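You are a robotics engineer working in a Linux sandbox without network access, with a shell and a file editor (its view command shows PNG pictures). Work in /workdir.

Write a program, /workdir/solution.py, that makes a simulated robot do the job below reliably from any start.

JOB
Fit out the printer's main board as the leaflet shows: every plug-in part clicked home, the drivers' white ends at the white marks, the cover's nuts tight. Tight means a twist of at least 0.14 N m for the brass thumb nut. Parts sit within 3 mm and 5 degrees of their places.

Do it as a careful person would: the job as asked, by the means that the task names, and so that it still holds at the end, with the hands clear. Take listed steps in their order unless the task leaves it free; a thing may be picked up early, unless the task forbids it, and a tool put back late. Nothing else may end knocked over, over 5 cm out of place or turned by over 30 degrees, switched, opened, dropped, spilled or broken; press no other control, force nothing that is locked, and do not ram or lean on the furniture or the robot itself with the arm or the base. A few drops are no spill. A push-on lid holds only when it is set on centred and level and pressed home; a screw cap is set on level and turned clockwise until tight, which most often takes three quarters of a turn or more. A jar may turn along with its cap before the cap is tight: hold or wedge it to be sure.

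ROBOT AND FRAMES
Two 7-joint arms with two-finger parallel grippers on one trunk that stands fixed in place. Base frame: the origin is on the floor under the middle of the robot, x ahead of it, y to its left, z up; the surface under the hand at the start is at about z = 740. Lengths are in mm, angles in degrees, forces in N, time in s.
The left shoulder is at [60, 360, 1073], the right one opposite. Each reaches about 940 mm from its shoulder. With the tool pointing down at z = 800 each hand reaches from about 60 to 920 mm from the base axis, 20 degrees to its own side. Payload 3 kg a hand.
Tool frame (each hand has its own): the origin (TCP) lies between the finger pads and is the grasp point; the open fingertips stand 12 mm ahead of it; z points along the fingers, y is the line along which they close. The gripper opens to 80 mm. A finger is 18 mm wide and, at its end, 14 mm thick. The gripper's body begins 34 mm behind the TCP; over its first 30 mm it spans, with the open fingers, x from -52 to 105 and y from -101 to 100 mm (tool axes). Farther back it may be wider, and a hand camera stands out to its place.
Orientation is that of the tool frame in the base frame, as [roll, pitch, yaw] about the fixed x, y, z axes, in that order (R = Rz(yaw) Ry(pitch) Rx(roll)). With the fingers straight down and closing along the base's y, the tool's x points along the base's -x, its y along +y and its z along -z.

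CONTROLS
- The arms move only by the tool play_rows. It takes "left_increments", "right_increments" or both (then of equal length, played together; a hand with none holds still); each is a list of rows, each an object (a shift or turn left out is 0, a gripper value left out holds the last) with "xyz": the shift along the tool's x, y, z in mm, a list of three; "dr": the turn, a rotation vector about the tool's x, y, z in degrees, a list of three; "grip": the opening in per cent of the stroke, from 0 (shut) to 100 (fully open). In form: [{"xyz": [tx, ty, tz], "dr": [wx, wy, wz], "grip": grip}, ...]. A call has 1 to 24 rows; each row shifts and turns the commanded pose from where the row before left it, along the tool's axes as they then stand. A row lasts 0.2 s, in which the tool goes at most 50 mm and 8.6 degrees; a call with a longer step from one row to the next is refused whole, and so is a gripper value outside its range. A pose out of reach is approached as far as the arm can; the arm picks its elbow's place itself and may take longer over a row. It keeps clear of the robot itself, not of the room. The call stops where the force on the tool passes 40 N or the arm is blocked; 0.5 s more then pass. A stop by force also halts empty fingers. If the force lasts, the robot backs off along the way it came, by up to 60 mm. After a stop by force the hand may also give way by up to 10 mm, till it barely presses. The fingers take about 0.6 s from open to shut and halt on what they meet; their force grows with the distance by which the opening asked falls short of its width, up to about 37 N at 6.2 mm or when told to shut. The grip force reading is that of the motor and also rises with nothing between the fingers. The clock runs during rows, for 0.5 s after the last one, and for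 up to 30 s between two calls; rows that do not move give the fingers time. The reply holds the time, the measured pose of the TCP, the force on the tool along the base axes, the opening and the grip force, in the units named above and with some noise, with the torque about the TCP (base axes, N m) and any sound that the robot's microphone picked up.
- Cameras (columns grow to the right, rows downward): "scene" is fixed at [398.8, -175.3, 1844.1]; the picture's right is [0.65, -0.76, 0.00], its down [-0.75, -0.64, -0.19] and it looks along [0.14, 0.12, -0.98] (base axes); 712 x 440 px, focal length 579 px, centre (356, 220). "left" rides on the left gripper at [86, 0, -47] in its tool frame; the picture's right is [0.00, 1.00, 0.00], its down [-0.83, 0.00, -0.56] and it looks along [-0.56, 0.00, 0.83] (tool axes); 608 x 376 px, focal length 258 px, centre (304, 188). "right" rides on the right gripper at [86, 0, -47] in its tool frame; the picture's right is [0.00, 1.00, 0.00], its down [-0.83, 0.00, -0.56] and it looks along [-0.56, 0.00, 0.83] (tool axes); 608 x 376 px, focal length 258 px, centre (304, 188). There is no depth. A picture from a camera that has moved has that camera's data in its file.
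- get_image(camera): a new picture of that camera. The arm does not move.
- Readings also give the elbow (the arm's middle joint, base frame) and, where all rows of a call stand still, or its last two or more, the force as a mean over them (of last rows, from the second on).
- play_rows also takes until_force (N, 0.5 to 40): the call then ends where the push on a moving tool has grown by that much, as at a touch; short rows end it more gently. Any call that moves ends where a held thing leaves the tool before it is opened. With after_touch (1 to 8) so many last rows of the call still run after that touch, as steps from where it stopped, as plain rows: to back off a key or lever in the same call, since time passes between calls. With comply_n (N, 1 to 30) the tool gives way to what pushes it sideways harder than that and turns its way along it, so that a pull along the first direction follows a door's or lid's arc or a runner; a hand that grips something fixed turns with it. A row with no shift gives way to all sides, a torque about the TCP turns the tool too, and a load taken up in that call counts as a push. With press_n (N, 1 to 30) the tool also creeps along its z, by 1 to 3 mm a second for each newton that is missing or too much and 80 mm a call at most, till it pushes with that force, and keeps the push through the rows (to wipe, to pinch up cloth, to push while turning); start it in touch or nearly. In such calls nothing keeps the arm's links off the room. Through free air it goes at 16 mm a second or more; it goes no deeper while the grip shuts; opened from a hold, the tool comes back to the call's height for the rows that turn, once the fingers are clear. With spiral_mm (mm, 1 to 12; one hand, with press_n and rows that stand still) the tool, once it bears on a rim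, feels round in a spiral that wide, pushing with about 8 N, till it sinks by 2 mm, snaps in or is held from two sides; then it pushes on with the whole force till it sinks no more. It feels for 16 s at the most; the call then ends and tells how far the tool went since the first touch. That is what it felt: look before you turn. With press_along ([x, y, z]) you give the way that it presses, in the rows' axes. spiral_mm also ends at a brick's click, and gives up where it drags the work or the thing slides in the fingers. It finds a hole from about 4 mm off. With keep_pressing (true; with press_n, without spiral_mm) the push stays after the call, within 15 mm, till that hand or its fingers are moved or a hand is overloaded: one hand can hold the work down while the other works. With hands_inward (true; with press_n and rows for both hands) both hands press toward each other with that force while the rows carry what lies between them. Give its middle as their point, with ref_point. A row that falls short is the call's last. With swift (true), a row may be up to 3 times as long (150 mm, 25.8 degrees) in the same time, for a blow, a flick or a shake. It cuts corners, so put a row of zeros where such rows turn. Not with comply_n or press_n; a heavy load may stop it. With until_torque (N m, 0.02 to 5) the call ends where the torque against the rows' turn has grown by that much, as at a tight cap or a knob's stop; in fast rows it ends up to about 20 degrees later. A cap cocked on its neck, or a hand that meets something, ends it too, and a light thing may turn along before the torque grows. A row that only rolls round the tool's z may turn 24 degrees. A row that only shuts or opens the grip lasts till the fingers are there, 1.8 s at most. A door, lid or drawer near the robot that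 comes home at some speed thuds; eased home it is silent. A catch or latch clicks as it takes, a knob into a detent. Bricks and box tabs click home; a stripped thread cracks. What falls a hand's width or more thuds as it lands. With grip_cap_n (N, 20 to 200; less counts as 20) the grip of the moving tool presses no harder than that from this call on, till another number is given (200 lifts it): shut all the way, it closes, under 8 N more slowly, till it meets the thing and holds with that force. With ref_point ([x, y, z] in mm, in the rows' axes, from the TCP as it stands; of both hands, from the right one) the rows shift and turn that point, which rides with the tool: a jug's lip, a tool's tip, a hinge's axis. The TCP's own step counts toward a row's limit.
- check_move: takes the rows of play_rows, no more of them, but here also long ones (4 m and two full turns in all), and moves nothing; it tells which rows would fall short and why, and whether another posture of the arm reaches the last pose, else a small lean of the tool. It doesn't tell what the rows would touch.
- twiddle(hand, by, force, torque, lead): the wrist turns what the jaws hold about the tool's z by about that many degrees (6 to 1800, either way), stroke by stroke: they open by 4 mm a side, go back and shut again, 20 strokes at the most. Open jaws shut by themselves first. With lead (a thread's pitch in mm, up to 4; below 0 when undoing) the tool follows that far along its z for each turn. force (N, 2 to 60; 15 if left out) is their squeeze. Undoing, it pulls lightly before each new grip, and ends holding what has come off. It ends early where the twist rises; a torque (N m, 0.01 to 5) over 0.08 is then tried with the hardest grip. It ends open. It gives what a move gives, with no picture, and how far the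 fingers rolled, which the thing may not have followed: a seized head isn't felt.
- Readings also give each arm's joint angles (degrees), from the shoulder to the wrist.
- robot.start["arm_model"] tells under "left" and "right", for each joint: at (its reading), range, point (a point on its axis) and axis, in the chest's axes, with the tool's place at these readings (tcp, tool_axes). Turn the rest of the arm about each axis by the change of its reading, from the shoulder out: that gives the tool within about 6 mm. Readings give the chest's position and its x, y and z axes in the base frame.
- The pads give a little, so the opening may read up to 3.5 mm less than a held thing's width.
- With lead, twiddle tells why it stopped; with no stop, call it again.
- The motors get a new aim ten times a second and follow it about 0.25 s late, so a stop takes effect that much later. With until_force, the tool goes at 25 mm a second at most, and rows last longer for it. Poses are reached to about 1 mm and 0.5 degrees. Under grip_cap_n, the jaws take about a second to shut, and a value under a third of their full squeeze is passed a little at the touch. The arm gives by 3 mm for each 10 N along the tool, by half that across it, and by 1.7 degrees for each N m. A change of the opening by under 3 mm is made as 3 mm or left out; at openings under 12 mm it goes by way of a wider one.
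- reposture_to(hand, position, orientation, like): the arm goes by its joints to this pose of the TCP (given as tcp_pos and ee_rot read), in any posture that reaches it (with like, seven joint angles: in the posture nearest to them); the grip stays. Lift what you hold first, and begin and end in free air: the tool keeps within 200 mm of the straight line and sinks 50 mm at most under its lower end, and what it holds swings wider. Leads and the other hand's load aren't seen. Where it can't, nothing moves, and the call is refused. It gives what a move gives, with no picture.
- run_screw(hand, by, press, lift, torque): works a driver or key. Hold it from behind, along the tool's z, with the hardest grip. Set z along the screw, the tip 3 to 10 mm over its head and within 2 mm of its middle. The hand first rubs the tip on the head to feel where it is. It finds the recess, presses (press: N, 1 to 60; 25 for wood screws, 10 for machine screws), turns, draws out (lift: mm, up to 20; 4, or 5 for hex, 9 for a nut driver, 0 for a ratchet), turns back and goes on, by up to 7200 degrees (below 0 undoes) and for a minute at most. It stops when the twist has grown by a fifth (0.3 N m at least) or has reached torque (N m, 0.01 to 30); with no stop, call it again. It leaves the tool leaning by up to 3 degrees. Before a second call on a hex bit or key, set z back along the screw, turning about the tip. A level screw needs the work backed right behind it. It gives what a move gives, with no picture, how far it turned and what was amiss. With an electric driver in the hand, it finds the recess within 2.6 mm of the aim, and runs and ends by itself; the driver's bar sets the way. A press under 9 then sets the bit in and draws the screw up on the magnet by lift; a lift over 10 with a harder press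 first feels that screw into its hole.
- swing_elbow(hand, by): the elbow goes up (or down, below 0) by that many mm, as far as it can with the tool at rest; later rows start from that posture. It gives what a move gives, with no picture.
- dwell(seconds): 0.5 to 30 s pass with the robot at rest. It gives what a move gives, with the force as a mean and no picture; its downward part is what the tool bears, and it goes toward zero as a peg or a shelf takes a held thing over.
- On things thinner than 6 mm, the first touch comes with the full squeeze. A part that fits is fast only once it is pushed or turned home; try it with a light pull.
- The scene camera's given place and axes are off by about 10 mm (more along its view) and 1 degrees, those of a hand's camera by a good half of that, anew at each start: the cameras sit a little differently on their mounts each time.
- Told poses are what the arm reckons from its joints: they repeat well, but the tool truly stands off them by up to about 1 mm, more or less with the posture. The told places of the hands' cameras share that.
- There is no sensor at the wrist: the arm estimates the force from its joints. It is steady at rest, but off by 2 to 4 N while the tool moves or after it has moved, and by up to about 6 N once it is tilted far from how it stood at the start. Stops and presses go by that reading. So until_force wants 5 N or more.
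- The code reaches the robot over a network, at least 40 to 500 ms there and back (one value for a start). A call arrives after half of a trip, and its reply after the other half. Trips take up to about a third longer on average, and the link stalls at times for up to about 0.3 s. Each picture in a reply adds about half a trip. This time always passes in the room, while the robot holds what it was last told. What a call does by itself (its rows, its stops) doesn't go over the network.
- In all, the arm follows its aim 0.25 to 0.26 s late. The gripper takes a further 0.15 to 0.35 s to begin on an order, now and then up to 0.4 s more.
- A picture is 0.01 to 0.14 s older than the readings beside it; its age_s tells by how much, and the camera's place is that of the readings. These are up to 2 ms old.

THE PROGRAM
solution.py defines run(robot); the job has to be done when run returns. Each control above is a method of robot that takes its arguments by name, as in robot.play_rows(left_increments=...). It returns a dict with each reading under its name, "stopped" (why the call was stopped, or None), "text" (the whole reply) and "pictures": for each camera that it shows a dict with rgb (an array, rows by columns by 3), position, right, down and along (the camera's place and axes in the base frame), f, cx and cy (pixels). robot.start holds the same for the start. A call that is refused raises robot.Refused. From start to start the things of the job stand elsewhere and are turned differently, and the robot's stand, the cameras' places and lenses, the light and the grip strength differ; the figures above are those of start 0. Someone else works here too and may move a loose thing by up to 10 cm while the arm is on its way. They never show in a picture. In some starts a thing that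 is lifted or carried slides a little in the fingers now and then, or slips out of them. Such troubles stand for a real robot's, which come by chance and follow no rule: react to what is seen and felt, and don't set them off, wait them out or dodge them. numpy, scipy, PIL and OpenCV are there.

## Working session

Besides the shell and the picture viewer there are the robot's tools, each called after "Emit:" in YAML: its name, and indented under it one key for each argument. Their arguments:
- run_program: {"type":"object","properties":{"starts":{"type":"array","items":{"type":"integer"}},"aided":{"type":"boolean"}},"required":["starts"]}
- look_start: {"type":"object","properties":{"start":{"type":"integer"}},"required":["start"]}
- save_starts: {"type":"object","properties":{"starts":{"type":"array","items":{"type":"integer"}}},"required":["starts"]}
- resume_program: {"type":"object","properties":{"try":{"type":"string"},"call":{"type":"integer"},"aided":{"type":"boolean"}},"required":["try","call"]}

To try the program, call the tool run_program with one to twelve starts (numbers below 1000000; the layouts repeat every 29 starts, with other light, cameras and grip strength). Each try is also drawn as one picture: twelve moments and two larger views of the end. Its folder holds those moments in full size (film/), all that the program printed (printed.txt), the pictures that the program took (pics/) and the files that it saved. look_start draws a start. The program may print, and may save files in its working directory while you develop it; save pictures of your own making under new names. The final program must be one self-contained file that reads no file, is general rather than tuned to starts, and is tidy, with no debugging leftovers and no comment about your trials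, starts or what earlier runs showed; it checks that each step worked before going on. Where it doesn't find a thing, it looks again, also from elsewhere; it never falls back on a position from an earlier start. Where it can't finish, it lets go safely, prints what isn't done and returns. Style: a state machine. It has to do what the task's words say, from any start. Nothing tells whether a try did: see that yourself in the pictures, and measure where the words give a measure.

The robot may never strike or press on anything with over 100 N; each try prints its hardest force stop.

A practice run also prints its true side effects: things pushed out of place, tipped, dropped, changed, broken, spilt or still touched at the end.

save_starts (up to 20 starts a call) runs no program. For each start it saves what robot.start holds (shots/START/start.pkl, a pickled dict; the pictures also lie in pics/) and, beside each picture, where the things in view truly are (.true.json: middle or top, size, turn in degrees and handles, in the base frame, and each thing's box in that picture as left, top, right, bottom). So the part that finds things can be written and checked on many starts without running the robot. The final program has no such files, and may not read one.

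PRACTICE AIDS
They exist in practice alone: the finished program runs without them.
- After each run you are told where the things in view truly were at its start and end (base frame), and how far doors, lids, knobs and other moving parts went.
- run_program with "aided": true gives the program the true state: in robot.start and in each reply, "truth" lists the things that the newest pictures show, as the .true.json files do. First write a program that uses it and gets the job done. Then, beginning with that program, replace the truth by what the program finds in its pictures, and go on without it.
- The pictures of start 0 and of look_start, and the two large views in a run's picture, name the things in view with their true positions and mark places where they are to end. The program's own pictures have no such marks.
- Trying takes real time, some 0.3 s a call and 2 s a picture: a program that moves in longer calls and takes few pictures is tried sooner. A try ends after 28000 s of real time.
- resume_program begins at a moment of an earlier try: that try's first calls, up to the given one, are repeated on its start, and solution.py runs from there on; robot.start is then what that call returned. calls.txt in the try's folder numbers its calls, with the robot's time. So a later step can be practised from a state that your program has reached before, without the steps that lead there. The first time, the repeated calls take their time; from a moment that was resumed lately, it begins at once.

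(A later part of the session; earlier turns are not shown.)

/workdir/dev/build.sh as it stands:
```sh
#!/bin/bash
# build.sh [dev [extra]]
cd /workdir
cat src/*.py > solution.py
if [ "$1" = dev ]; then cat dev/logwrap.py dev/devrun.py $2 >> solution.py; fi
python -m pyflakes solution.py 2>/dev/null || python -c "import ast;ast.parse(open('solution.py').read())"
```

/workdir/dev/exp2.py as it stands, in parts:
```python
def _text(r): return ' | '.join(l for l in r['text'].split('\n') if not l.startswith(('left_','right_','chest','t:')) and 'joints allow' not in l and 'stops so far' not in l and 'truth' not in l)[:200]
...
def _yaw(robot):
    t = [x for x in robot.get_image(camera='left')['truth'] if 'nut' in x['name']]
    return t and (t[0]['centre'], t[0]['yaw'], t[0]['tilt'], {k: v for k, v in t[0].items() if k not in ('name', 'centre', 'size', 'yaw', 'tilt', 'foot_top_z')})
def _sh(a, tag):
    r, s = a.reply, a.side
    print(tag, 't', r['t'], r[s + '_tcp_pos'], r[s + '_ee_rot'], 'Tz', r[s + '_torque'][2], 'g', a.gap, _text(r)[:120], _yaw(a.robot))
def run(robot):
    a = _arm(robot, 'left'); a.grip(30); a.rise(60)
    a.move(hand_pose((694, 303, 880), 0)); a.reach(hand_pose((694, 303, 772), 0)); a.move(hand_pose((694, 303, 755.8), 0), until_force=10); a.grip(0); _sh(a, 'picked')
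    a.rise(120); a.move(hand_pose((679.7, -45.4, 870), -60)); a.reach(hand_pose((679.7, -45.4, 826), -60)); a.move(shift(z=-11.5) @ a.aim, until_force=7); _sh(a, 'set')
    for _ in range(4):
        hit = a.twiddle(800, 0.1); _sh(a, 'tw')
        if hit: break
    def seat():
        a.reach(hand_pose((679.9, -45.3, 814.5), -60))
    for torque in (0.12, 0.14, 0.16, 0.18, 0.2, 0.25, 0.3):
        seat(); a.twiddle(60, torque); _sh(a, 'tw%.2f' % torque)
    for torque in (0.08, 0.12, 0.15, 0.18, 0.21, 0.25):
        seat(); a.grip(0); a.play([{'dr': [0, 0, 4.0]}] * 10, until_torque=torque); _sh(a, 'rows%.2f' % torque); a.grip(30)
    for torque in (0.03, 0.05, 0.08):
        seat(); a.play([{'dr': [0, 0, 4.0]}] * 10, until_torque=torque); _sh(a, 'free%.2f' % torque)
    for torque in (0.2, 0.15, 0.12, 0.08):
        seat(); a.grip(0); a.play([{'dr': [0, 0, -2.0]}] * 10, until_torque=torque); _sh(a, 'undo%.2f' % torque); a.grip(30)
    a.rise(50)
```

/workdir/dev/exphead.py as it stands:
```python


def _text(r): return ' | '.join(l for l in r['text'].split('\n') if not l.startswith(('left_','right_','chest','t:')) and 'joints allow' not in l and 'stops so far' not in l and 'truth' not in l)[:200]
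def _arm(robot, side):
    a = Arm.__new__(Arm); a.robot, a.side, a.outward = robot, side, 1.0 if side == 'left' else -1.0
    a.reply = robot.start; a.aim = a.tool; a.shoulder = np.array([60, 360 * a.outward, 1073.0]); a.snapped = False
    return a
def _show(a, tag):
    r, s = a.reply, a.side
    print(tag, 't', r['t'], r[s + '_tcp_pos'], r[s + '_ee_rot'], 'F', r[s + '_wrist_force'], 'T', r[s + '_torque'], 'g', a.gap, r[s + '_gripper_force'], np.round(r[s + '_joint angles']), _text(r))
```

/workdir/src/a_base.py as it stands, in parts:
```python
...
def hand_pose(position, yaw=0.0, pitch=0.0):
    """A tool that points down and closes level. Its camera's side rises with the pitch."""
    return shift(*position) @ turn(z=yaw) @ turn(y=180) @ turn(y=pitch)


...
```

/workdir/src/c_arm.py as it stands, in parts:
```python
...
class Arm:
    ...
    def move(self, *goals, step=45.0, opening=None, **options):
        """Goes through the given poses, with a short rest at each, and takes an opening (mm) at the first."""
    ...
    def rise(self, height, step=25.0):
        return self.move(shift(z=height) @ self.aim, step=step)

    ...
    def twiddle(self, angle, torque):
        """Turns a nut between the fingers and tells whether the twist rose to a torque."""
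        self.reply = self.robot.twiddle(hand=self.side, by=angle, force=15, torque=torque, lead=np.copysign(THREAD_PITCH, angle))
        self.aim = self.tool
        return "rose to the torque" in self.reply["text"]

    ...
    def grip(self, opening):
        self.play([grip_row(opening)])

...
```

Emit:
resume_program:
  try: "017_start3"
  call: 478
  aided: true

```text
start 3: the program ran to its end; ended at 1304 s after 117 calls; force stops 0; side effects: none; picture: runs/020_start3/film.png
truly, at the start (base frame, mm): spacer sleeve middle [509.0, -74.0, 760.0], turned -64.0 degrees; spacer sleeve middle [517.0, -124.0, 760.0], turned 35.0 degrees; spacer sleeve middle [798.0, -203.0, 760.0], turned 97.0 degrees; spacer sleeve middle [549.0, 71.0, 760.0], turned -177.0 degrees; fan cover middle [674.0, -376.0, 752.0], turned -123.0 degrees; motor driver middle [636.0, 182.0, 751.0], turned 93.0 degrees; motor driver middle [584.0, 59.0, 751.0], turned -1.0 degrees; motor driver middle [401.0, 43.0, 751.0], turned -66.0 degrees; motor driver middle [553.0, 172.0, 751.0], turned 77.0 degrees; motor driver middle [543.0, 20.0, 751.0], turned -69.0 degrees; terminal block middle [328.0, -197.0, 751.0], turned -168.0 degrees; terminal block middle [546.0, -230.0, 751.0], turned 142.0 degrees; red fuse middle [823.0, 217.0, 743.0], turned -24.0 degrees; blue fuse middle [724.0, -109.0, 743.0], turned 177.0 degrees; yellow relay middle [446.0, -206.0, 753.0], turned -179.0 degrees; brass thumb nut middle [694.0, 303.0, 748.0], turned -125.0 degrees
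truly, at the end (base frame, mm): spacer sleeve middle [580.0, -195.0, 776.0], turned 119.0 degrees; spacer sleeve middle [680.0, -45.0, 776.0], turned 136.0 degrees; spacer sleeve middle [580.0, -45.0, 776.0], turned -16.0 degrees; fan cover middle [630.0, -119.0, 808.0], turned -90.0 degrees; motor driver middle [650.0, -148.0, 767.0], turned -90.0 degrees; motor driver middle [650.0, -120.0, 767.0], turned -90.0 degrees; motor driver middle [650.0, -64.0, 767.0], turned -90.0 degrees; motor driver middle [650.0, -92.0, 767.0], turned -91.0 degrees; motor driver middle [650.0, -176.0, 767.0], turned -90.0 degrees; terminal block middle [602.0, -68.0, 768.0], turned 90.0 degrees; terminal block middle [602.0, -96.0, 768.0], turned 90.0 degrees; red fuse middle [602.0, -123.0, 765.0], turned -90.0 degrees; blue fuse middle [602.0, -142.0, 765.0], turned 90.0 degrees; yellow relay middle [602.0, -170.0, 769.0], turned 90.0 degrees; brass thumb nut middle [680.0, -45.0, 808.0], turned 153.0 degrees; brass thumb nut middle [580.0, -45.0, 813.0], turned 156.0 degrees
3 stopped in row 2 (left hand): the torque grew by the amount asked; the commanded pose is now the measured one ([680.0, -45.0, 808.0], 153.0, 0, {})
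rows0.15 t 1237.0 [680.2, -45.5, 814.3] [180.0, 0.1, 102.9] Tz 0.06 g 18.0 stopped in row 5 (left hand): the torque grew by the amount asked; the commanded pose is now the measured one ([680.0, -45.0, 808.0], 148.0, 0, {})
rows0.18 t 1244.0 [680.1, -45.2, 814.6] [-180.0, 0.1, 106.1] Tz -0.07 g 18.0 stopped in row 4 (left hand): the torque grew by the amount asked; the commanded pose is now the measured one ([680.0, -45.0, 808.0], 147.0, 0, {})
rows0.21 t 1249.9 [680.0, -44.9, 814.5] [-180.0, 0.2, 112.9] Tz -0.03 g 18.3 stopped in row 3 (left hand): the torque grew by the amount asked; the commanded pose is now the measured one ([680.0, -45.0, 808.0], 147.0, 0, {})
rows0.25 t 1256.4 [680.2, -45.2, 814.5] [180.0, 0.2, 106.9] Tz 0.13 g 18.0 stopped in row 4 (left hand): the torque grew by the amount asked; the commanded pose is now the measured one ([680.0, -45.0, 808.0], 147.0, 0, {})
free0.03 t 1262.4 [679.9, -44.5, 814.1] [-180.0, -0.1, 79.9] Tz 0.09 g 29.9  ([680.0, -45.0, 808.0], 147.0, 0, {})
free0.05 t 1268.7 [680.0, -46.2, 814.7] [-179.9, 0.1, 115.7] Tz 0.01 g 29.9 stopped in row 3 (left hand): the torque grew by the amount asked; the commanded pose is now the measured one ([680.0, -45.0, 808.0], 147.0, 0, {})
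free0.08 t 1274.3 [680.5, -45.4, 814.1] [-179.9, 0.1, 112.1] Tz 0.04 g 29.9 stopped in row 4 (left hand): the torque grew by the amount asked; the commanded pose is now the measured one ([680.0, -45.0, 808.0], 147.0, 0, {})
undo0.20 t 1278.8 [679.7, -44.7, 814.9] [180.0, 0.1, 120.8] Tz 0.2 g 18.3 stopped in row 2 (left hand): the torque grew by the amount asked; the commanded pose is now the measured one ([680.0, -45.0, 808.0], 147.0, 0, {})
undo0.15 t 1286.7 [680.4, -45.6, 815.1] [180.0, 0.1, 120.3] Tz 0.19 g 18.3 stopped in row 2 (left hand): the torque grew by the amount asked; the commanded pose is now the measured one ([680.0, -45.0, 808.0], 149.0, 0, {})
undo0.12 t 1294.7 [680.1, -45.9, 814.1] [180.0, 0.1, 120.8] Tz 0.16 g 18.3 stopped in row 2 (left hand): the torque grew by the amount asked; the commanded pose is now the measured one ([680.0, -45.0, 808.0], 152.0, 0, {})
undo0.08 t 1300.2 [679.7, -45.0, 814.6] [180.0, 0.2, 119.6] Tz 0.19 g 18.3 stopped in row 2 (left hand): the torque grew by the amount asked; the commanded pose is now the measured one ([680.0, -45.0, 808.0], 153.0, 0, {})
```

```bash
cd /workdir; cut -c1-260 runs/020_start3/printed.txt | head -16
```

```text
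picked t 946.0 [693.5, 303.1, 755.3] [179.8, -0.1, 179.9] Tz 0.21 g 18.3  ([694.0, 303.0, 748.0], -125.0, 0, {})
set t 957.0 [680.2, -45.3, 820.3] [-180.0, -0.1, 119.9] Tz 0.06 g 18.3 stopped in row 2 (left hand): the force on the tool changed by as much as was asked; the commanded pose now lies on the  ([680.0, -45.0, 813.0], 175.0, 0, {})
tw t 1008.2 [680.1, -45.3, 817.9] [-179.2, -0.1, 39.3] Tz 0.12 g 29.7 fingers rolled: 800.0 | strokes: 6 ([680.0, -45.0, 811.0], 95.0, 0, {})
tw t 1059.7 [680.4, -45.6, 818.0] [-179.3, 1.0, -40.7] Tz 0.03 g 29.5 fingers rolled: 800.0 | strokes: 6 ([680.0, -45.0, 809.0], 16.0, 0, {})
tw t 1114.8 [680.0, -45.6, 817.1] [-180.0, -1.0, 105.9] Tz 0.16 g 29.5 fingers rolled: 563.0 | strokes: 6 | stopped: the twist at the wrist rose to the torque asked for ([680.0, -45.0, 808.0], 163.0, 0, {})
tw0.12 t 1132.1 [680.1, -45.0, 814.8] [180.0, -0.1, 103.5] Tz 0.05 g 29.7 fingers rolled: 2.0 | strokes: 2 | stopped: the twist at the wrist rose to the torque asked for ([680.0, -45.0, 808.0], 162.0, 0, {})
tw0.14 t 1148.5 [680.1, -45.2, 814.9] [-180.0, -0.2, 82.2] Tz -0.02 g 29.5 fingers rolled: 23.0 | strokes: 2 | stopped: the twist at the wrist rose to the torque asked for ([680.0, -45.0, 808.0], 161.0, 0, {})
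tw0.16 t 1162.3 [679.8, -45.4, 814.6] [180.0, -0.1, 60.0] Tz 0.03 g 29.5 fingers rolled: 60.0 | strokes: 1 ([680.0, -45.0, 808.0], 158.0, 0, {})
tw0.18 t 1182.3 [679.8, -45.6, 815.0] [179.9, 0.4, 57.8] Tz -0.03 g 29.5 fingers rolled: 60.0 | strokes: 3 ([680.0, -45.0, 808.0], 152.0, 0, {})
tw0.20 t 1194.3 [679.7, -45.6, 813.5] [179.9, -0.2, 60.0] Tz -0.08 g 29.5 fingers rolled: 60.0 | strokes: 1 ([680.0, -45.0, 808.0], 151.0, 0, {})
tw0.25 t 1206.2 [680.0, -45.6, 814.4] [-180.0, 0.1, 59.9] Tz 0.14 g 29.5 fingers rolled: 60.0 | strokes: 1 ([680.0, -45.0, 808.0], 151.0, 0, {})
tw0.30 t 1218.8 [679.8, -45.4, 814.1] [-179.7, 0.2, 60.2] Tz 0.17 g 29.5 fingers rolled: 60.0 | strokes: 1 ([680.0, -45.0, 808.0], 150.0, 0, {})
rows0.08 t 1224.7 [680.1, -45.3, 814.3] [179.9, 0.1, 116.0] Tz 0.02 g 18.3 stopped in row 3 (left hand): the torque grew by the amount asked; the commanded pose is now the measured one ([680.0, -45.0, 808.0], 151.0, 0, {})
rows0.12 t 1230.1 [680.1, -45.3, 814.2] [180.0, 0.1, 118.5] Tz 0.13 g 18.3 stopped in row 2 (left hand): the torque grew by the amount asked; the commanded pose is now the measured one ([680.0, -45.0, 808.0], 153.0, 0, {})
rows0.15 t 1237.0 [680.2, -45.5, 814.3] [180.0, 0.1, 102.9] Tz 0.06 g 18.0 stopped in row 5 (left hand): the torque grew by the amount asked; the commanded pose is now the measured one ([680.0, -45.0, 808.0], 148.0, 0, {})
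rows0.18 t 1244.0 [680.1, -45.2, 814.6] [-180.0, 0.1, 106.1] Tz -0.07 g 18.0 stopped in row 4 (left hand): the torque grew by the amount asked; the commanded pose is now the measured one ([680.0, -45.0, 808.0], 147.0, 0, {})
```

```bash
cd /workdir; python - <<'E'
s=open('dev/exp2.py').read()
s=s[:s.index("    for torque in (0.12, 0.14")]+'''    def tw(by, torque):
        a.reply = robot.twiddle(hand='left', by=by, force=60, torque=torque, lead=0.8 if by > 0 else -0.8); a.aim = a.tool
    for torque in (0.12, 0.14, 0.16, 0.18, 0.2, 0.22, 0.25, 0.3, 0.2, 0.18, 0.16, 0.16, 0.15, 0.15):
        seat(); tw(45, torque); _sh(a, 'tw%.2f' % torque)
    for torque in (0.08, 0.1, 0.12, 0.14, 0.16, 0.18, 0.2):
        seat(); tw(-20, torque); _sh(a, 'undo%.2f' % torque)
    a.grip(30); a.rise(50)
'''
s=s.replace("print(tag, 't', r['t'], r[s + '_tcp_pos'], r[s + '_ee_rot'], 'Tz', r[s + '_torque'][2], 'g', a.gap, _text(r)[:120], _yaw(a.robot))","print(tag, r[s + '_ee_rot'][2], _text(r)[:70], _yaw(a.robot)[1])")
open('dev/exp2.py','w').write(s)
E
dev/build.sh dev dev/exp2.py
```

```text
(no output)
```

Emit:
resume_program:
  try: "017_start3"
  call: 478
  aided: true

```text
start 3: the program ran to its end; ended at 1394 s after 88 calls; force stops 0; side effects: none; picture: runs/021_start3/film.png
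truly, at the start (base frame, mm): spacer sleeve middle [509.0, -74.0, 760.0], turned -64.0 degrees; spacer sleeve middle [517.0, -124.0, 760.0], turned 35.0 degrees; spacer sleeve middle [798.0, -203.0, 760.0], turned 97.0 degrees; spacer sleeve middle [549.0, 71.0, 760.0], turned -177.0 degrees; fan cover middle [674.0, -376.0, 752.0], turned -123.0 degrees; motor driver middle [636.0, 182.0, 751.0], turned 93.0 degrees; motor driver middle [584.0, 59.0, 751.0], turned -1.0 degrees; motor driver middle [401.0, 43.0, 751.0], turned -66.0 degrees; motor driver middle [553.0, 172.0, 751.0], turned 77.0 degrees; motor driver middle [543.0, 20.0, 751.0], turned -69.0 degrees; terminal block middle [328.0, -197.0, 751.0], turned -168.0 degrees; terminal block middle [546.0, -230.0, 751.0], turned 142.0 degrees; red fuse middle [823.0, 217.0, 743.0], turned -24.0 degrees; blue fuse middle [724.0, -109.0, 743.0], turned 177.0 degrees; yellow relay middle [446.0, -206.0, 753.0], turned -179.0 degrees; brass thumb nut middle [694.0, 303.0, 748.0], turned -125.0 degrees
truly, at the end (base frame, mm): spacer sleeve middle [580.0, -195.0, 776.0], turned 119.0 degrees; spacer sleeve middle [680.0, -195.0, 776.0], turned -28.0 degrees; spacer sleeve middle [680.0, -45.0, 776.0], turned 136.0 degrees; spacer sleeve middle [580.0, -45.0, 776.0], turned -16.0 degrees; fan cover middle [630.0, -120.0, 808.0], turned -90.0 degrees; motor driver middle [650.0, -148.0, 767.0], turned -90.0 degrees; motor driver middle [650.0, -120.0, 767.0], turned -90.0 degrees; motor driver middle [650.0, -64.0, 767.0], turned -90.0 degrees; motor driver middle [650.0, -92.0, 767.0], turned -91.0 degrees; motor driver middle [650.0, -176.0, 767.0], turned -90.0 degrees; terminal block middle [602.0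, -68.0, 768.0], turned 90.0 degrees; terminal block middle [602.0, -96.0, 768.0], turned 90.0 degrees; red fuse middle [602.0, -123.0, 765.0], turned -90.0 degrees; blue fuse middle [602.0, -142.0, 765.0], turned 90.0 degrees; yellow relay middle [602.0, -170.0, 769.0], turned 90.0 degrees; brass thumb nut middle [680.0, -45.0, 808.0], turned -100.0 degrees
picked 179.9  -125.0
set 120.0 stopped in row 2 (left hand): the force on the tool changed by as much 175.0
tw 39.6 fingers rolled: 800.0 | strokes: 6 96.0
tw -40.4 fingers rolled: 800.0 | strokes: 6 17.0
tw 111.8 fingers rolled: 565.0 | strokes: 6 | stopped: the twist at the wrist r 168.0
tw0.12 111.8 fingers rolled: 1.0 | strokes: 2 | stopped: the twist at the wrist ros 156.0
tw0.14 118.3 fingers rolled: 1.0 | strokes: 2 | stopped: the twist at the wrist ros 154.0
tw0.16 117.4 fingers rolled: 2.0 | strokes: 2 | stopped: the twist at the wrist ros 153.0
tw0.18 114.6 fingers rolled: 1.0 | strokes: 2 | stopped: the twist at the wrist ros 151.0
tw0.20 111.4 fingers rolled: 1.0 | strokes: 2 | stopped: the twist at the wrist ros 148.0
tw0.22 105.4 fingers rolled: 10.0 | strokes: 2 | stopped: the twist at the wrist ro 146.0
tw0.25 104.8 fingers rolled: 10.0 | strokes: 2 | stopped: the twist at the wrist ro 146.0
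tw0.30 75.3 fingers rolled: 45.0 | strokes: 1 144.0
tw0.20 107.7 fingers rolled: 1.0 | strokes: 2 | stopped: the twist at the wrist ros 144.0
tw0.18 107.2 fingers rolled: 2.0 | strokes: 2 | stopped: the twist at the wrist ros 144.0
tw0.16 107.4 fingers rolled: 2.0 | strokes: 2 | stopped: the twist at the wrist ros 144.0
tw0.16 114.3 fingers rolled: 2.0 | strokes: 2 | stopped: the twist at the wrist ros 150.0
tw0.15 112.1 fingers rolled: 2.0 | strokes: 2 | stopped: the twist at the wrist ros 148.0
tw0.15 112.5 fingers rolled: 2.0 | strokes: 2 | stopped: the twist at the wrist ros 148.0
undo0.08 119.2 fingers rolled: 0.0 | strokes: 2 | stopped: the twist at the wrist ros 155.0
undo0.10 123.9 fingers rolled: -2.0 | strokes: 2 | stopped: the twist at the wrist ro 160.0
undo0.12 141.8 fingers rolled: -20.0 | strokes: 2 -180.0
undo0.14 140.2 fingers rolled: -20.0 | strokes: 1 -160.0
undo0.16 139.9 fingers rolled: -20.0 | strokes: 1 -140.0
undo0.18 140.2 fingers rolled: -20.0 | strokes: 1 -120.0
undo0.20 139.9 fingers rolled: -20.0 | strokes: 1 -100.0
```

```bash
cd /workdir; cat dev/exphead.py > dev/exp3.py; cat >> dev/exp3.py <<'E'
def _sj(a, tag):
    r, s = a.reply, a.side
    print(tag, r['t'], np.round(r[s + '_tcp_pos']), np.round(r[s + '_joint angles']), np.round(r[s + '_elbow']), _text(r)[:40])
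def run(robot):
  for side in ('right', 'left'):
    a = _arm(robot, side); o = a.outward
    def rep(p, like):
        try:
            a.reply = robot.reposture_to(hand=side, position=list(p), orientation=[180, 0, 180], like=like); a.aim = a.tool; _sj(a, '  REPOSTURE')
        except robot.Refused as e: print('  refused', e)
    def swing(by):
        a.reply = robot.swing_elbow(hand=side, by=by); a.aim = a.tool; _sj(a, '  swing%d' % by)
    nominal = [-15, 15, 0, 120, 0, 45, -15]
    for down, passes, up in ((-120, 0, 1), (-120, 1, 1), (-200, 2, 1), (-100, 1, 0)) if side == 'right' else ((-60, 1, 1), (-160, 1, 0)):
        a.move(hand_pose((600, 170 * o, 900), 60 * o)); swing(down)
        for _ in range(passes):
            a.move(hand_pose((400, 430 * o, 1000))); a.move(hand_pose((600, 170 * o, 900), 60 * o))
        _sj(a, 'out')
        a.move(hand_pose((520, 470 * o, 950))); _sj(a, 'fold')
        if up: swing(300)
        rep((620, 500 * o, 950), nominal)
E
dev/build.sh dev dev/exp3.py
```

```text
(no output)
```

Emit:
run_program:
  starts: [0]
  aided: true

```text
start 0: the program ran to its end; ended at 111 s after 40 calls; force stops 0; side effects: none; picture: runs/022_start0/film.png
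truly, at the start (base frame, mm): spacer sleeve middle [739.0, -41.0, 760.0], turned -103.0 degrees; spacer sleeve middle [814.0, 14.0, 760.0], turned -5.0 degrees; spacer sleeve middle [444.0, -50.0, 760.0], turned 152.0 degrees; spacer sleeve middle [517.0, -114.0, 760.0], turned -98.0 degrees; fan cover middle [710.0, -392.0, 752.0], turned 63.0 degrees; motor driver middle [375.0, 191.0, 751.0], turned 35.0 degrees; motor driver middle [648.0, 139.0, 751.0], turned -103.0 degrees; motor driver middle [644.0, 84.0, 751.0], turned 100.0 degrees; motor driver middle [484.0, -19.0, 751.0], turned 89.0 degrees; motor driver middle [519.0, -65.0, 751.0], turned 22.0 degrees; terminal block middle [519.0, -426.0, 751.0], turned 171.0 degrees; terminal block middle [561.0, -252.0, 751.0], turned 0.0 degrees; red fuse middle [513.0, 241.0, 743.0], turned 0.0 degrees; blue fuse middle [787.0, -88.0, 743.0], turned -93.0 degrees; yellow relay middle [481.0, -138.0, 753.0], turned 2.0 degrees; brass thumb nut middle [512.0, 133.0, 748.0], turned 129.0 degrees
truly, at the end (base frame, mm): spacer sleeve middle [739.0, -41.0, 760.0], turned -103.0 degrees; spacer sleeve middle [814.0, 14.0, 760.0], turned -5.0 degrees; spacer sleeve middle [444.0, -50.0, 760.0], turned 152.0 degrees; spacer sleeve middle [517.0, -114.0, 760.0], turned -98.0 degrees; fan cover middle [710.0, -392.0, 752.0], turned 63.0 degrees; motor driver middle [375.0, 191.0, 751.0], turned 35.0 degrees; motor driver middle [648.0, 139.0, 751.0], turned -103.0 degrees; motor driver middle [644.0, 84.0, 751.0], turned 100.0 degrees; motor driver middle [484.0, -19.0, 751.0], turned 89.0 degrees; motor driver middle [519.0, -65.0, 751.0], turned 22.0 degrees; terminal block middle [519.0, -426.0, 751.0],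 turned 171.0 degrees; terminal block middle [561.0, -252.0, 751.0], turned 0.0 degrees; red fuse middle [513.0, 241.0, 743.0], turned 0.0 degrees; blue fuse middle [787.0, -88.0, 743.0], turned -93.0 degrees; yellow relay middle [481.0, -138.0, 753.0], turned 2.0 degrees; brass thumb nut middle [512.0, 133.0, 748.0], turned 129.0 degrees
1. -469.  950.] [-114.   12.  100.  140.  -17.   43.   -1.] [ 114. -439. 1385.] right hand out of reach, approached as f
  REPOSTURE 13.5 [ 620. -500.  950.] [-14.  14.   0. 120.   0.  47. -14.] [ 209. -398. 1361.] 
  swing-120 18.6 [ 601. -170.  898.] [-50.  57.  78. 117. -64.  66. 119.] [ 300. -517. 1229.] 
out 24.0 [ 600. -169.  900.] [-49.  56.  77. 118. -63.  65. 118.] [ 298. -514. 1235.] 
fold 26.8 [ 520. -470.  951.] [-102.   65.   96.  135.  -68.   77.   32.] [  81. -653. 1216.] 
  swing300 29.3 [ 520. -469.  951.] [-133.    5.  119.  141.   -6.   42.   -9.] [ 123. -399. 1391.] right hand out of reach, approached as f
  REPOSTURE 33.6 [ 620. -500.  950.] [-15.  13.   0. 120.  -0.  47. -14.] [ 209. -398. 1361.] 
  swing-200 39.4 [ 599. -170.  900.] [ 91.  71. -85. 117.  75.  77.  36.] [ 138.  -58. 1169.] right hand out of reach, approached as f
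out 50.0 [ 600. -169.  901.] [ 91.  71. -85. 116.  74.  77.  37.] [ 139.  -58. 1171.] 
fold 52.8 [ 521. -470.  951.] [ 76.  57. -95. 136.  62.  70. -56.] [ 203. -127. 1252.] 
  swing300 54.6 [ 521. -470.  951.] [  88.   11. -101.  140.   16.   43.  -25.] [ 142. -320. 1387.] right hand out of reach, approached as f
  REPOSTURE 58.4 [ 620. -500.  950.] [-14.  13.  -0. 120.   0.  47. -14.] [ 209. -397. 1361.] 
  swing-100 63.6 [ 599. -170.  899.] [-48.  52.  75. 118. -60.  62. 116.] [ 294. -503. 1251.] 
out 69.0 [ 600. -170.  900.] [-48.  51.  74. 118. -58.  61. 116.] [ 293. -500. 1255.] 
fold 71.6 [ 518. -470.  950.] [-103.   60.   96.  136.  -64.   72.   30.] [  78. -640. 1240.] 
  REPOSTURE 75.6 [ 620. -500.  950.] [-14.  13.   0. 120.  -0.  46. -14.] [ 209. -398. 1361.] 
  swing-60 80.5 [600. 170. 900.] [-43.  40.  66. 119. -48.  54. 111.] [ 280.  462. 1292.] 
out 85.7 [600. 170. 900.] [-42.  40.  65. 119. -46.  52. 110.] [ 279.  458. 1295.] 
fold 88.5 [518. 470. 949.] [-105.   47.   94.  137.  -55.   62.   25.] [  82.  600. 1294.] 
  swing300 90.3 [519. 469. 949.] [-117.   10.  103.  141.  -14.   42.   -3.] [ 116.  428. 1388.] left hand out of reach, approached as fa
  REPOSTURE 94.0 [620. 500. 950.] [-15.  14.   1. 120.   0.  47. -14.] [ 209.  398. 1361.] 
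  swing-160 99.6 [600. 170. 899.] [ 90.  65. -82. 117.  70.  72.  38.] [ 142.   68. 1195.] 
out 104.9 [600. 170. 900.] [ 90.  65. -82. 117.  70.  72.  38.] [ 143.   70. 1198.] 
fold 107.5 [518. 470. 950.] [ 78.  48. -94. 137.  56.  64. -52.] [ 190.  151. 1288.] 
  REPOSTURE 111.2 [620. 500. 950.] [-13.  14.  -1. 120.  -0.  46. -14.] [ 209.  397. 1361.]
```

```bash
cd /workdir; cut -c1-200 runs/022_start0/printed.txt | head -12
```

```text
  swing-120 5.0 [ 600. -170.  900.] [-50.  58.  78. 117. -64.  66. 119.] [ 299. -519. 1228.] 
out 5.0 [ 600. -170.  900.] [-50.  58.  78. 117. -64.  66. 119.] [ 299. -519. 1228.] 
fold 7.8 [ 521. -470.  950.] [-102.   66.   96.  135.  -69.   78.   32.] [  83. -656. 1209.] 
  swing300 9.8 [ 521. -469.  950.] [-114.   12.  100.  140.  -17.   43.   -1.] [ 114. -439. 1385.] right hand out of reach, approached as f
  REPOSTURE 13.5 [ 620. -500.  950.] [-14.  14.   0. 120.   0.  47. -14.] [ 209. -398. 1361.] 
  swing-120 18.6 [ 601. -170.  898.] [-50.  57.  78. 117. -64.  66. 119.] [ 300. -517. 1229.] 
out 24.0 [ 600. -169.  900.] [-49.  56.  77. 118. -63.  65. 118.] [ 298. -514. 1235.] 
fold 26.8 [ 520. -470.  951.] [-102.   65.   96.  135.  -68.   77.   32.] [  81. -653. 1216.] 
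  swing300 29.3 [ 520. -469.  951.] [-133.    5.  119.  141.   -6.   42.   -9.] [ 123. -399. 1391.] right hand out of reach, approached as f
  REPOSTURE 33.6 [ 620. -500.  950.] [-15.  13.   0. 120.  -0.  47. -14.] [ 209. -398. 1361.] 
  swing-200 39.4 [ 599. -170.  900.] [ 91.  71. -85. 117.  75.  77.  36.] [ 138.  -58. 1169.] right hand out of reach, approached as f
out 50.0 [ 600. -169.  901.] [ 91.  71. -85. 116.  74.  77.  37.] [ 139.  -58. 1171.] 
```

```bash
cd /workdir; grep -v -e twiddle -e 'the force on the tool changed' -e 'check>CHOOSE' -e 'choose>PICK' -e 'insert>CHECK' runs/017_start1/trace.txt | cut -c1-150 | sed -n '60,175p'
```

```text
         261 play_rows {'press_n': 25.0} [601.8, -122.3, 780.5] heard: snap
         find_fitted d [-0.  -0.2 -0.5] s0.78 f0.48
 264 t 516 c 4.8 r choose>LOOK terminal block [ 526. -167.  755.] ASIDE o12 p14
 264 t 528 c 0.9 r look>CHOOSE terminal block [ 526.1 -166.7  739.2] y-3 t0 s0.89 f0.70
 268 t 541 c 0.1 r pick>SET_DOWN gap 14.9 held [-3.9  0.  22.3] p14.1 s1.00 f0.00
 274 t 549 c 0.1 r set_down>CHOOSE 
 278 t 503 c 0.1 l choose>LOOK terminal block [464.  29. 755.] TO_SEAT o12 p-0
 279 t 561 c 1.4 l look>CHOOSE terminal block [464.7  30.1 739. ] y171 t0 s0.84 f0.76
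 283 t 570 c 0.1 l pick>LOOK 
 286 t 581 c 0.8 l look>CHOOSE 
 291 t 581 c 0.0 l choose>SURVEY terminal block [465.  30. 755.] TO_SEAT o12 p-0
 291 t 609 c 2.8 r survey>CHOOSE 11 parts ['[ 630.3 -120.1  757.2] y0 t0', '[ 629.6 -119.7  755.4] y0 t0']
 308 t 598 c 0.1 l choose>LOOK terminal block [441. 113. 755.] TO_SEAT o12 p-0
 309 t 621 c 1.5 l look>CHOOSE terminal block [440.6 114.1 739.6] y171 t1 s0.81 f0.73
 313 t 639 c 0.2 l pick>AIM gap 11.3 held [ 0.8 -0.  23.6] p-1.1 s1.00 f0.00
 322 t 645 c 0.3 l aim>INSERT gap 11.3 held [ 0.8  0.  23.7] p-1.1 s0.73 f0.70 seat [-28.  52.] board [-0.5  0.8 -0. ]
         329 play_rows {'press_n': 25.0} [601.8, -66.8, 778.4] heard: snap
         find_fitted d [ 0.1  0.  -0.1] s0.88 f0.29
 332 t 615 c 2.3 r choose>LOOK terminal block [ 604. -230.  755.] ASIDE o12 p-27
 333 t 670 c 0.9 r look>CHOOSE terminal block [ 603.9 -229.5  739.3] y46 t0 s0.72 f0.68
 337 t 684 c 0.1 r pick>SET_DOWN gap 11.1 held [ 8.2 -0.  30.5] p-25.8 s1.00 f0.00
 344 t 693 c 0.1 r set_down>CHOOSE 
 348 t 693 c 0.0 r choose>LOOK terminal block [466. -14. 755.] TO_SEAT o12 p-0
 348 t 699 c 1.3 r look>CHOOSE terminal block [466.6 -13.4 739.2] y79 t0 s0.90 f0.71
 352 t 713 c 0.1 r pick>AIM gap 11.6 held [ 0.5  0.  23.2] p-0.1 s1.00 f0.00
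 360 t 716 c 0.3 r aim>INSERT gap 11.6 held [ 0.5  0.4 23.1] p-0.1 s0.91 f0.57 seat [-28.  24.] board [-0.2  0.2 -0. ]
         find_fitted d [ 0.2 -0.1 -0.1] s0.93 f0.58
 369 t 664 c 1.9 l choose>LOOK sleeve [469. 135. 761.] TO_SEAT o12 p-0
 370 t 739 c 1.0 l look>CHOOSE sleeve [469.9 134.3 738.5] y-1 t0 s0.90 f0.99
 374 t 755 c 0.1 l pick>AIM gap 11.6 held [ 0.3  0.  37.5] p0.2 s1.00 f0.00
 382 t 759 c 0.4 l aim>INSERT gap 11.6 held [ 0.3  0.2 37.3] p0.2 s1.00 f0.92 seat [-50.  75.] board [ 0.3  0.6 -0. ]
         390 play_rows {'press_n': 10.0, 'spiral_mm': 4} [578.8, -43.5, 791.2] the left tool went since the first touch: [-0.8, 0.6, -0.1] | stopped i
         find_fitted d [ 0.1  0.1 -0.8] s0.83 f0.87
 393 t 734 c 1.5 r choose>LOOK sleeve [ 513. -206.  759.] TO_SEAT o12 p-0
 395 t 794 c 0.4 r look>CHOOSE sleeve [ 514.1 -205.9  739.2] y-2 t0 s0.97 f0.81
 399 t 809 c 0.2 r pick>AIM gap 11.6 held [ 0.1 -0.  38.1] p-0.2 s1.00 f0.00
 406 t 818 c 0.4 r aim>INSERT gap 11.6 held [ 0.1  0.1 37.3] p-0.2 s0.89 f1.00 seat [ 50. -75.] board [ 0.4 -0.   0. ]
         find_fitted d [0.3 0.2 0.5] s0.85 f0.86
 415 t 828 c 1.1 r choose>LOOK sleeve [ 744. -125.  765.] TO_SEAT o12 p-0
 415 t 837 c 0.4 r look>CHOOSE sleeve [ 762.6 -119.7  739.3] y-3 t0 s0.96 f0.98
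 419 t 851 c 0.1 r pick>AIM gap 11.6 held [-0.1  0.  38.4] p-0.2 s1.00 f0.00
 427 t 859 c 0.3 r aim>INSERT gap 11.6 held [-0.1  0.2 37.7] p-0.2 s0.89 f0.97 seat [-50. -75.] board [ 0.5 -0.2  0. ]
         find_fitted d [0.1 0.4 0.2] s0.85 f0.82
 436 t 788 c 0.5 l choose>LOOK sleeve [844. 213. 759.] ASIDE o12 p-14
 438 t 885 c 0.4 l look>CHOOSE sleeve [845.4 213.6 737.2] y-2 t0 s0.95 f0.98
 442 t 898 c 0.1 l pick>SET_DOWN gap 11.3 held [ 8.  -0.  36.4] p-14.4 s1.00 f0.00
 450 t 907 c 0.2 l set_down>CHOOSE 
 454 t 907 c 0.1 l choose>LOOK sleeve [466.  29. 761.] TO_SEAT o12 p0
 454 t 913 c 0.9 l look>CHOOSE sleeve [465.2  29.7 738.5] y3 t0 s0.91 f1.00
 458 t 926 c 0.1 l pick>AIM gap 11.6 held [-0.4 -0.  37.8] p0.1 s1.00 f0.00
 465 t 929 c 0.3 l aim>INSERT gap 11.6 held [-0.4 -0.1 38. ] p0.1 s1.00 f0.88 seat [50. 75.] board [-1.1  0.2 -0. ]
         find_fitted d [-0.   0.  -0.2] s0.81 f0.62
 473 t 878 c 0.2 r choose>LOOK cover [ 709. -409.  753.] TO_SEAT o12 p0
 474 t 949 c 0.4 r look>CHOOSE cover [ 710.3 -408.7  739.5] y172 t0 s0.78 f0.82
 478 t 962 c 0.1 r pick>AIM gap 39.7 held [-0.1  0.  20.6] p-0.1 s1.00 f0.00
 486 t 967 c 0.3 r aim>INSERT gap 39.7 held [-0.1  0.1 20.1] p-0.1 s0.99 f0.80 seat [0. 0.] board [ 0.3  0.1 -0. ]
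         find_fitted d [0.2 0.1 0.6] s0.94 f0.90
 494 t 944 c 1.8 l choose>LOOK nut [528. 205. 746.] TO_OTHER_HAND o12 p-0
 495 t 987 c 1.1 l look>CHOOSE nut [527.8 205.7 737.9] y1 t9 s0.93 f0.72
 499 t 987 c 1.5 l choose>LOOK nut [619. 229. 746.] TO_OTHER_HAND o12 p-0
 499 t 995 c 0.6 l look>CHOOSE nut [617.  228.7 737.8] y-1 t1 s0.93 f0.89
 503 t1006 c 0.1 l pick>AIM gap 18.1 held [-0.4 -0.  16. ] p0.1 s1.00 f0.00
 510 t1015 c 0.4 l aim>INSERT gap 18.1 held [-0.4 -0.  16.1] p0.1 s0.99 f0.30 seat [-50.  75.] board [-0.1  0.1 -0. ]
 513 t1020 c 0.0 l insert>SCREW off [ 0.2 -0.1  4.3]
 516 t1227 c 0.1 l screw>CHECK 
         find_fitted d [ 0.1  0.1 -0.4] s0.70 f0.35
 525 t1227 c 1.2 l choose>LOOK nut [523. -12. 746.] TO_OTHER_HAND o12 p-0
 525 t1237 c 1.5 l look>CHOOSE nut [523.  -10.6 738.5] y-1 t7 s0.94 f0.69
 529 t1237 c 0.6 l choose>LOOK nut [611.  28. 746.] TO_OTHER_HAND o12 p-0
 529 t1244 c 0.9 l look>CHOOSE nut [609.8  28.  737.5] y-3 t2 s0.94 f0.79
 533 t1257 c 0.1 l pick>AIM gap 18.4 held [ 0.1 -0.  16.1] p1.0 s1.00 f0.00
 540 t1264 c 0.4 l aim>INSERT gap 18.4 held [ 0.1 -0.  15.5] p1.0 s0.99 f0.48 seat [50. 75.] board [-0.6  0.2 -0. ]
 543 t1269 c 0.0 l insert>SCREW off [-0.   0.4  2.4]
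 546 t1481 c 0.1 l screw>CHECK 
         find_fitted d [ 0.   0.1 -0.5] s0.86 f0.29
 555 t1481 c 0.4 l choose>LOOK nut [523. -12. 746.] TO_OTHER_HAND o12 p-0
 555 t1490 c 0.9 l look>CHOOSE nut [523.1 -10.4 738.8] y-1 t8 s0.93 f0.68
 559 t1505 c 0.1 l pick>SET_DOWN gap 18.4 held [-0.   0.  14.7] p-4.5 s1.00 f0.00
 567 t1513 c 0.1 l set_down>CHOOSE 
 571 t 982 c 0.1 r choose>LOOK nut [465. -21. 751.] TO_SEAT o12 p-0
 572 t1524 c 0.6 r look>CHOOSE nut [464.  -18.2 739.2] y5 t0 s0.95 f0.74
 576 t1538 c 0.1 r pick>AIM gap 18.1 held [-0.7  0.  15.5] p-0.1 s1.00 f0.00
 584 t1542 c 0.3 r aim>INSERT gap 18.1 held [-0.7 -0.  15.1] p-0.1 s0.97 f0.30 seat [ 50. -75.] board [ 0.5 -0.2  0. ]
         590 play_rows {'press_n': 10.0, 'spiral_mm': 4} [679.6, -193.9, 819.3] the right tool went since the first touch: [0.0, 0.0, 0.0] | stopped i
 586 t1553 c 0.0 r insert>AIM off [ 0.4  0.4 35.9]
 591 t1555 c 0.3 r aim>SET_DOWN gap 18.1 held [-3.6 -0.  17.8] p14.0 s0.90 f0.55 seat [ 50. -75.] board [ 0.6 -0.3  0. ]
 593 t1564 c 0.2 r set_down>CHOOSE 
 597 t1564 c 0.1 r choose>LOOK nut [465. -19. 749.] TO_SEAT o12 p-0
 597 t1572 c 0.8 r look>CHOOSE nut [464.  -17.1 739.2] y1 t0 s0.96 f0.77
 601 t1584 c 0.1 r pick>AIM gap 18.1 held [ 0.3  0.  15.7] p-0.2 s1.00 f0.00
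 607 t1587 c 0.4 r aim>INSERT gap 18.1 held [ 0.3 -0.1 14.8] p-0.2 s0.95 f0.34 seat [ 50. -75.] board [0.8 0.1 0. ]
         614 play_rows {'press_n': 10.0, 'spiral_mm': 4} [680.2, -194.7, 819.7] the right tool went since the first touch: [0.0, 0.0, 0.0] | stopped i
         615 play_rows {} [679.1, -193.7, 822.1] stopped in row 3 (right hand): the force on the tool passed its limit at 40 N (the readings are from 
 609 t1600 c 0.0 r insert>AIM off [-1.7  1.   8.9]
 615 t1602 c 0.3 r aim>SET_DOWN gap 17.8 held [-2.4 -0.  17.8] p13.2 s0.84 f0.63 seat [ 50. -75.] board [ 0.7 -0.1  0. ]
 617 t1611 c 0.2 r set_down>CHOOSE 
 621 t1611 c 0.1 r choose>LOOK nut [464. -19. 749.] TO_SEAT o12 p-0
 621 t1619 c 0.9 r look>CHOOSE nut [460.8 -19.7 739.2] y-5 t0 s0.97 f0.81
 625 t1633 c 0.1 r pick>AIM gap 18.1 held [ 0.3  0.  15.5] p0.1 s1.00 f0.00
 633 t1636 c 0.4 r aim>INSERT gap 18.1 held [ 0.3 -0.  14.7] p0.1 s0.98 f0.38 seat [ 50. -75.] board [ 0.6 -0.2  0. ]
         639 play_rows {'press_n': 10.0, 'spiral_mm': 4} [680.2, -194.9, 819.3] the right tool went since the first touch: [0.0, 0.0, 0.0] | stopped i
         640 play_rows {} [680.0, -194.4, 822.1] stopped in row 3 (right hand): the force on the tool passed its limit at 40 N (the readings are from 
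 635 t1649 c 0.0 r insert>AIM off [-0.5  0.6  9. ]
 640 t1651 c 0.3 r aim>INSERT gap 18.1 held [ 0.3 -0.  17.5] p0.1 s0.96 f0.52 seat [ 50. -75.] board [ 0.6 -0.4  0. ]
         648 play_rows {'press_n': 10.0, 'spiral_mm': 4} [680.3, -194.8, 822.1] the right tool went since the first touch: [-0.1, 0.0, 0.0] | stopped 
 642 t1666 c 0.0 r insert>AIM off [-0.7  0.4 36.2]
 649 t1668 c 0.3 r aim>INSERT gap 18.1 held [ 0.3 -0.  17.8] p0.1 s0.97 f0.38 seat [ 50. -75.] board [ 0.4 -0.4  0. ]
         656 play_rows {'press_n': 10.0, 'spiral_mm': 4} [680.0, -194.8, 822.1] the right tool went since the first touch: [0.0, 0.0, 0.0] | stopped i
         657 play_rows {} [678.7, -194.8, 826.8] stopped in row 3 (right hand): the force on the tool passed its limit at 44 N (the readings are from 
 651 t1679 c 0.0 r insert>AIM off [-1.6  0.5 10.6]
 657 t1681 c 0.3 r aim>INSERT gap 18.4 held [ 0.3 -0.1 16.9] p0.1 s0.92 f0.40 seat [ 50. -75.] board [ 0.5 -0.3  0. ]
 659 t1686 c 0.0 r insert>SCREW off [-0.3  0.4  5.6]
 662 t1877 c 0.2 r screw>CHECK 
         find_fitted d [-0.1  0.1  0.5] s0.68 f0.79
 669 t1518 c 0.1 l choose>LOOK nut [527. 204. 748.] ASIDE o12 p-0
 670 t1887 c 0.9 l look>CHOOSE nut [527.6 204.1 738.2] y-2 t1 s0.93 f0.83
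```

```bash
cd /workdir; python dev/calls.py 017_start1 587 591 | cut -c1-460; grep -h spiral runs/017_start*/trace.txt | cut -c1-330; grep -h -B1 'insert>SCREW' runs/017_start*/trace.txt | grep -v '^--' | cut -c1-110 | grep SCREW
```

```text
587 r 2 [-0.4  0.3 11.9]  {'until_force': 8} t 1544.4 [680.0, -193.8, 823.9] [179.8, 0.1, 120.2] F [-0.9, -0.8, 1.1] g 18.1  
588 r 2 [ 0.   0.  11.5]  {'until_force': 7} t 1545.7 [679.6, -193.9, 819.4] [179.9, 0.1, 120.1] F [-0.5, -0.7, 2.1] g 18.1  stopped in row 1 (right hand): the force on the tool changed by as much as was asked; the commanded pose now lies on the row's line, as far along as the tool got
589 r 6 [0 0 0]  {'press_n': 10.0} t 1547.6 [679.6, -193.9, 819.4] [179.9, 0.1, 120.1] F [-3.9, -0.9, 10.7] g 18.1  
590 r 6 [0 0 0]  {'press_n': 10.0, 'spiral_mm': 4} t 1551.6 [679.6, -193.9, 819.3] [179.8, 0.1, 120.2] F [-1.5, -0.1, 2.5] g 18.1  the right tool went since the first touch: [0.0, 0.0, 0.0] | stopped in row 6 (right hand): it sank and bears again, or is held from two sides; the commanded pose is now the measured one
591 r 3 [ -0.1   0.1 -30. ]   t 1553.0 [680.1, -193.8, 849.5] [179.8, 0.1, 120.2] F [0.0, -0.6, 0.1] g 18.1  
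-- aim
         335 play_rows {'press_n': 25.0, 'spiral_mm': 4} [602.0, -96.2, 780.1] the right tool went since the first touch: [-0.8, -0.4, -7.5] | heard: snap | stopped in row 6 (right hand): it sank and bears again, or is held from two sides; the commanded pose is now the measured one
         373 play_rows {'press_n': 25.0, 'spiral_mm': 4} [602.2, -68.7, 779.5] the right tool went since the first touch: [-0.9, -0.8, -7.8] | heard: snap | stopped in row 6 (right hand): it sank and bears again, or is held from two sides; the commanded pose is now the measured one
         393 play_rows {'press_n': 10.0, 'spiral_mm': 4} [680.3, -194.5, 793.2] the right tool went since the first touch: [0.0, -0.2, -0.1] | stopped in row 6 (right hand): it sank and bears again, or is held from two sides; the commanded pose is now the measured one
         390 play_rows {'press_n': 10.0, 'spiral_mm': 4} [578.8, -43.5, 791.2] the left tool went since the first touch: [-0.8, 0.6, -0.1] | stopped in row 6 (left hand): it sank and bears again, or is held from two sides; the commanded pose is now the measured one
         590 play_rows {'press_n': 10.0, 'spiral_mm': 4} [679.6, -193.9, 819.3] the right tool went since the first touch: [0.0, 0.0, 0.0] | stopped in row 6 (right hand): it sank and bears again, or is held from two sides; the commanded pose is now the measured one
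         614 play_rows {'press_n': 10.0, 'spiral_mm': 4} [680.2, -194.7, 819.7] the right tool went since the first touch: [0.0, 0.0, 0.0] | stopped in row 6 (right hand): it sank and bears again, or is held from two sides; the commanded pose is now the measured one
         639 play_rows {'press_n': 10.0, 'spiral_mm': 4} [680.2, -194.9, 819.3] the right tool went since the first touch: [0.0, 0.0, 0.0] | stopped in row 6 (right hand): it sank and bears again, or is held from two sides; the commanded pose is now the measured one
         648 play_rows {'press_n': 10.0, 'spiral_mm': 4} [680.3, -194.8, 822.1] the right tool went since the first touch: [-0.1, 0.0, 0.0] | stopped in row 6 (right hand): it sank and bears again, or is held from two sides; the commanded pose is now the measured one
         656 play_rows {'press_n': 10.0, 'spiral_mm': 4} [680.0, -194.8, 822.1] the right tool went since the first touch: [0.0, 0.0, 0.0] | stopped in row 6 (right hand): it sank and bears again, or is held from two sides; the commanded pose is now the measured one
 513 t1020 c 0.0 l insert>SCREW off [ 0.2 -0.1  4.3]
 543 t1269 c 0.0 l insert>SCREW off [-0.   0.4  2.4]
 659 t1686 c 0.0 r insert>SCREW off [-0.3  0.4  5.6]
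 683 t1911 c 0.0 l insert>SCREW off [-0.4  0.7  2.2]
 476 t 929 c 0.0 l insert>SCREW off [-0.3  0.4  5.5]
 499 t1146 c 0.0 l insert>SCREW off [0.  0.2 5. ]
 525 t1359 c 0.0 l insert>SCREW off [ 0.3 -0.1  5.5]
 563 t1645 c 0.0 r insert>SCREW off [-0.2 -0.   5.1]
```

```bash
cd /workdir; for s in 0 2 3; do echo == $s; grep -E 'look>|choose>(LOOK|SURVEY)|survey>' runs/017_start$s/trace.txt | awk '{ if ($0 ~ /c ?[0-9][0-9]\./ || $0 ~ /look>CHOOSE *$/ || $0 ~ /urvey/ || $0 ~ /SURVEY/ ) print prev "\n" $0; prev=$0 }' | cut -c1-130 | uniq | head -24; done
```

```text
== 0
 419 t 752 c 1.0 r look>CHOOSE sleeve [738.8 -41.1 739.6] y-1 t0 s0.96 f0.97
 423 t 752 c 0.0 r choose>SURVEY sleeve [739. -41. 759.] TO_SEAT o12 p-0
 423 t 780 c 2.9 r survey>CHOOSE 7 parts ['[ 630.1 -120.   755.7] y-0 t0', '[ 630.  -119.9  755.8] y0 t0']
 471 t 829 c 1.8 r look>CHOOSE sleeve [739.  -41.1 739.6] y-1 t0 s0.98 f0.99
 475 t 829 c27.7 r choose>LOOK driver [643. -50. 765.] ASIDE o12 p27
 475 t 863 c 0.9 r look>CHOOSE 
 497 t 891 c 1.7 r look>CHOOSE sleeve [739.  -41.1 739.6] y-1 t0 s0.96 f0.97
 501 t 891 c32.1 r choose>LOOK driver [668. -55. 762.] ASIDE o12 p-14
 501 t 926 c 1.1 r look>CHOOSE 
 515 t 946 c 2.0 r look>CHOOSE sleeve [738.7 -41.2 739.6] y5 t0 s1.00 f0.94
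 519 t 946 c16.0 r choose>LOOK driver [632. -82. 762.] ASIDE o8 p-0
 519 t 969 c 1.1 r look>CHOOSE 
== 2
== 3
  76 t 158 c 1.4 l look>CHOOSE driver [543.7  19.6 739.7] y-69 t0 s0.95 f0.80
  82 t 169 c 1.4 l look>CHOOSE 
 510 t1337 c 0.7 l look>CHOOSE nut [693.9 302.6 739.7] y-1 t0 s0.96 f0.84
 534 t 899 c48.2 r choose>LOOK relay [661. -10. 756.] ASIDE o12 p27
```

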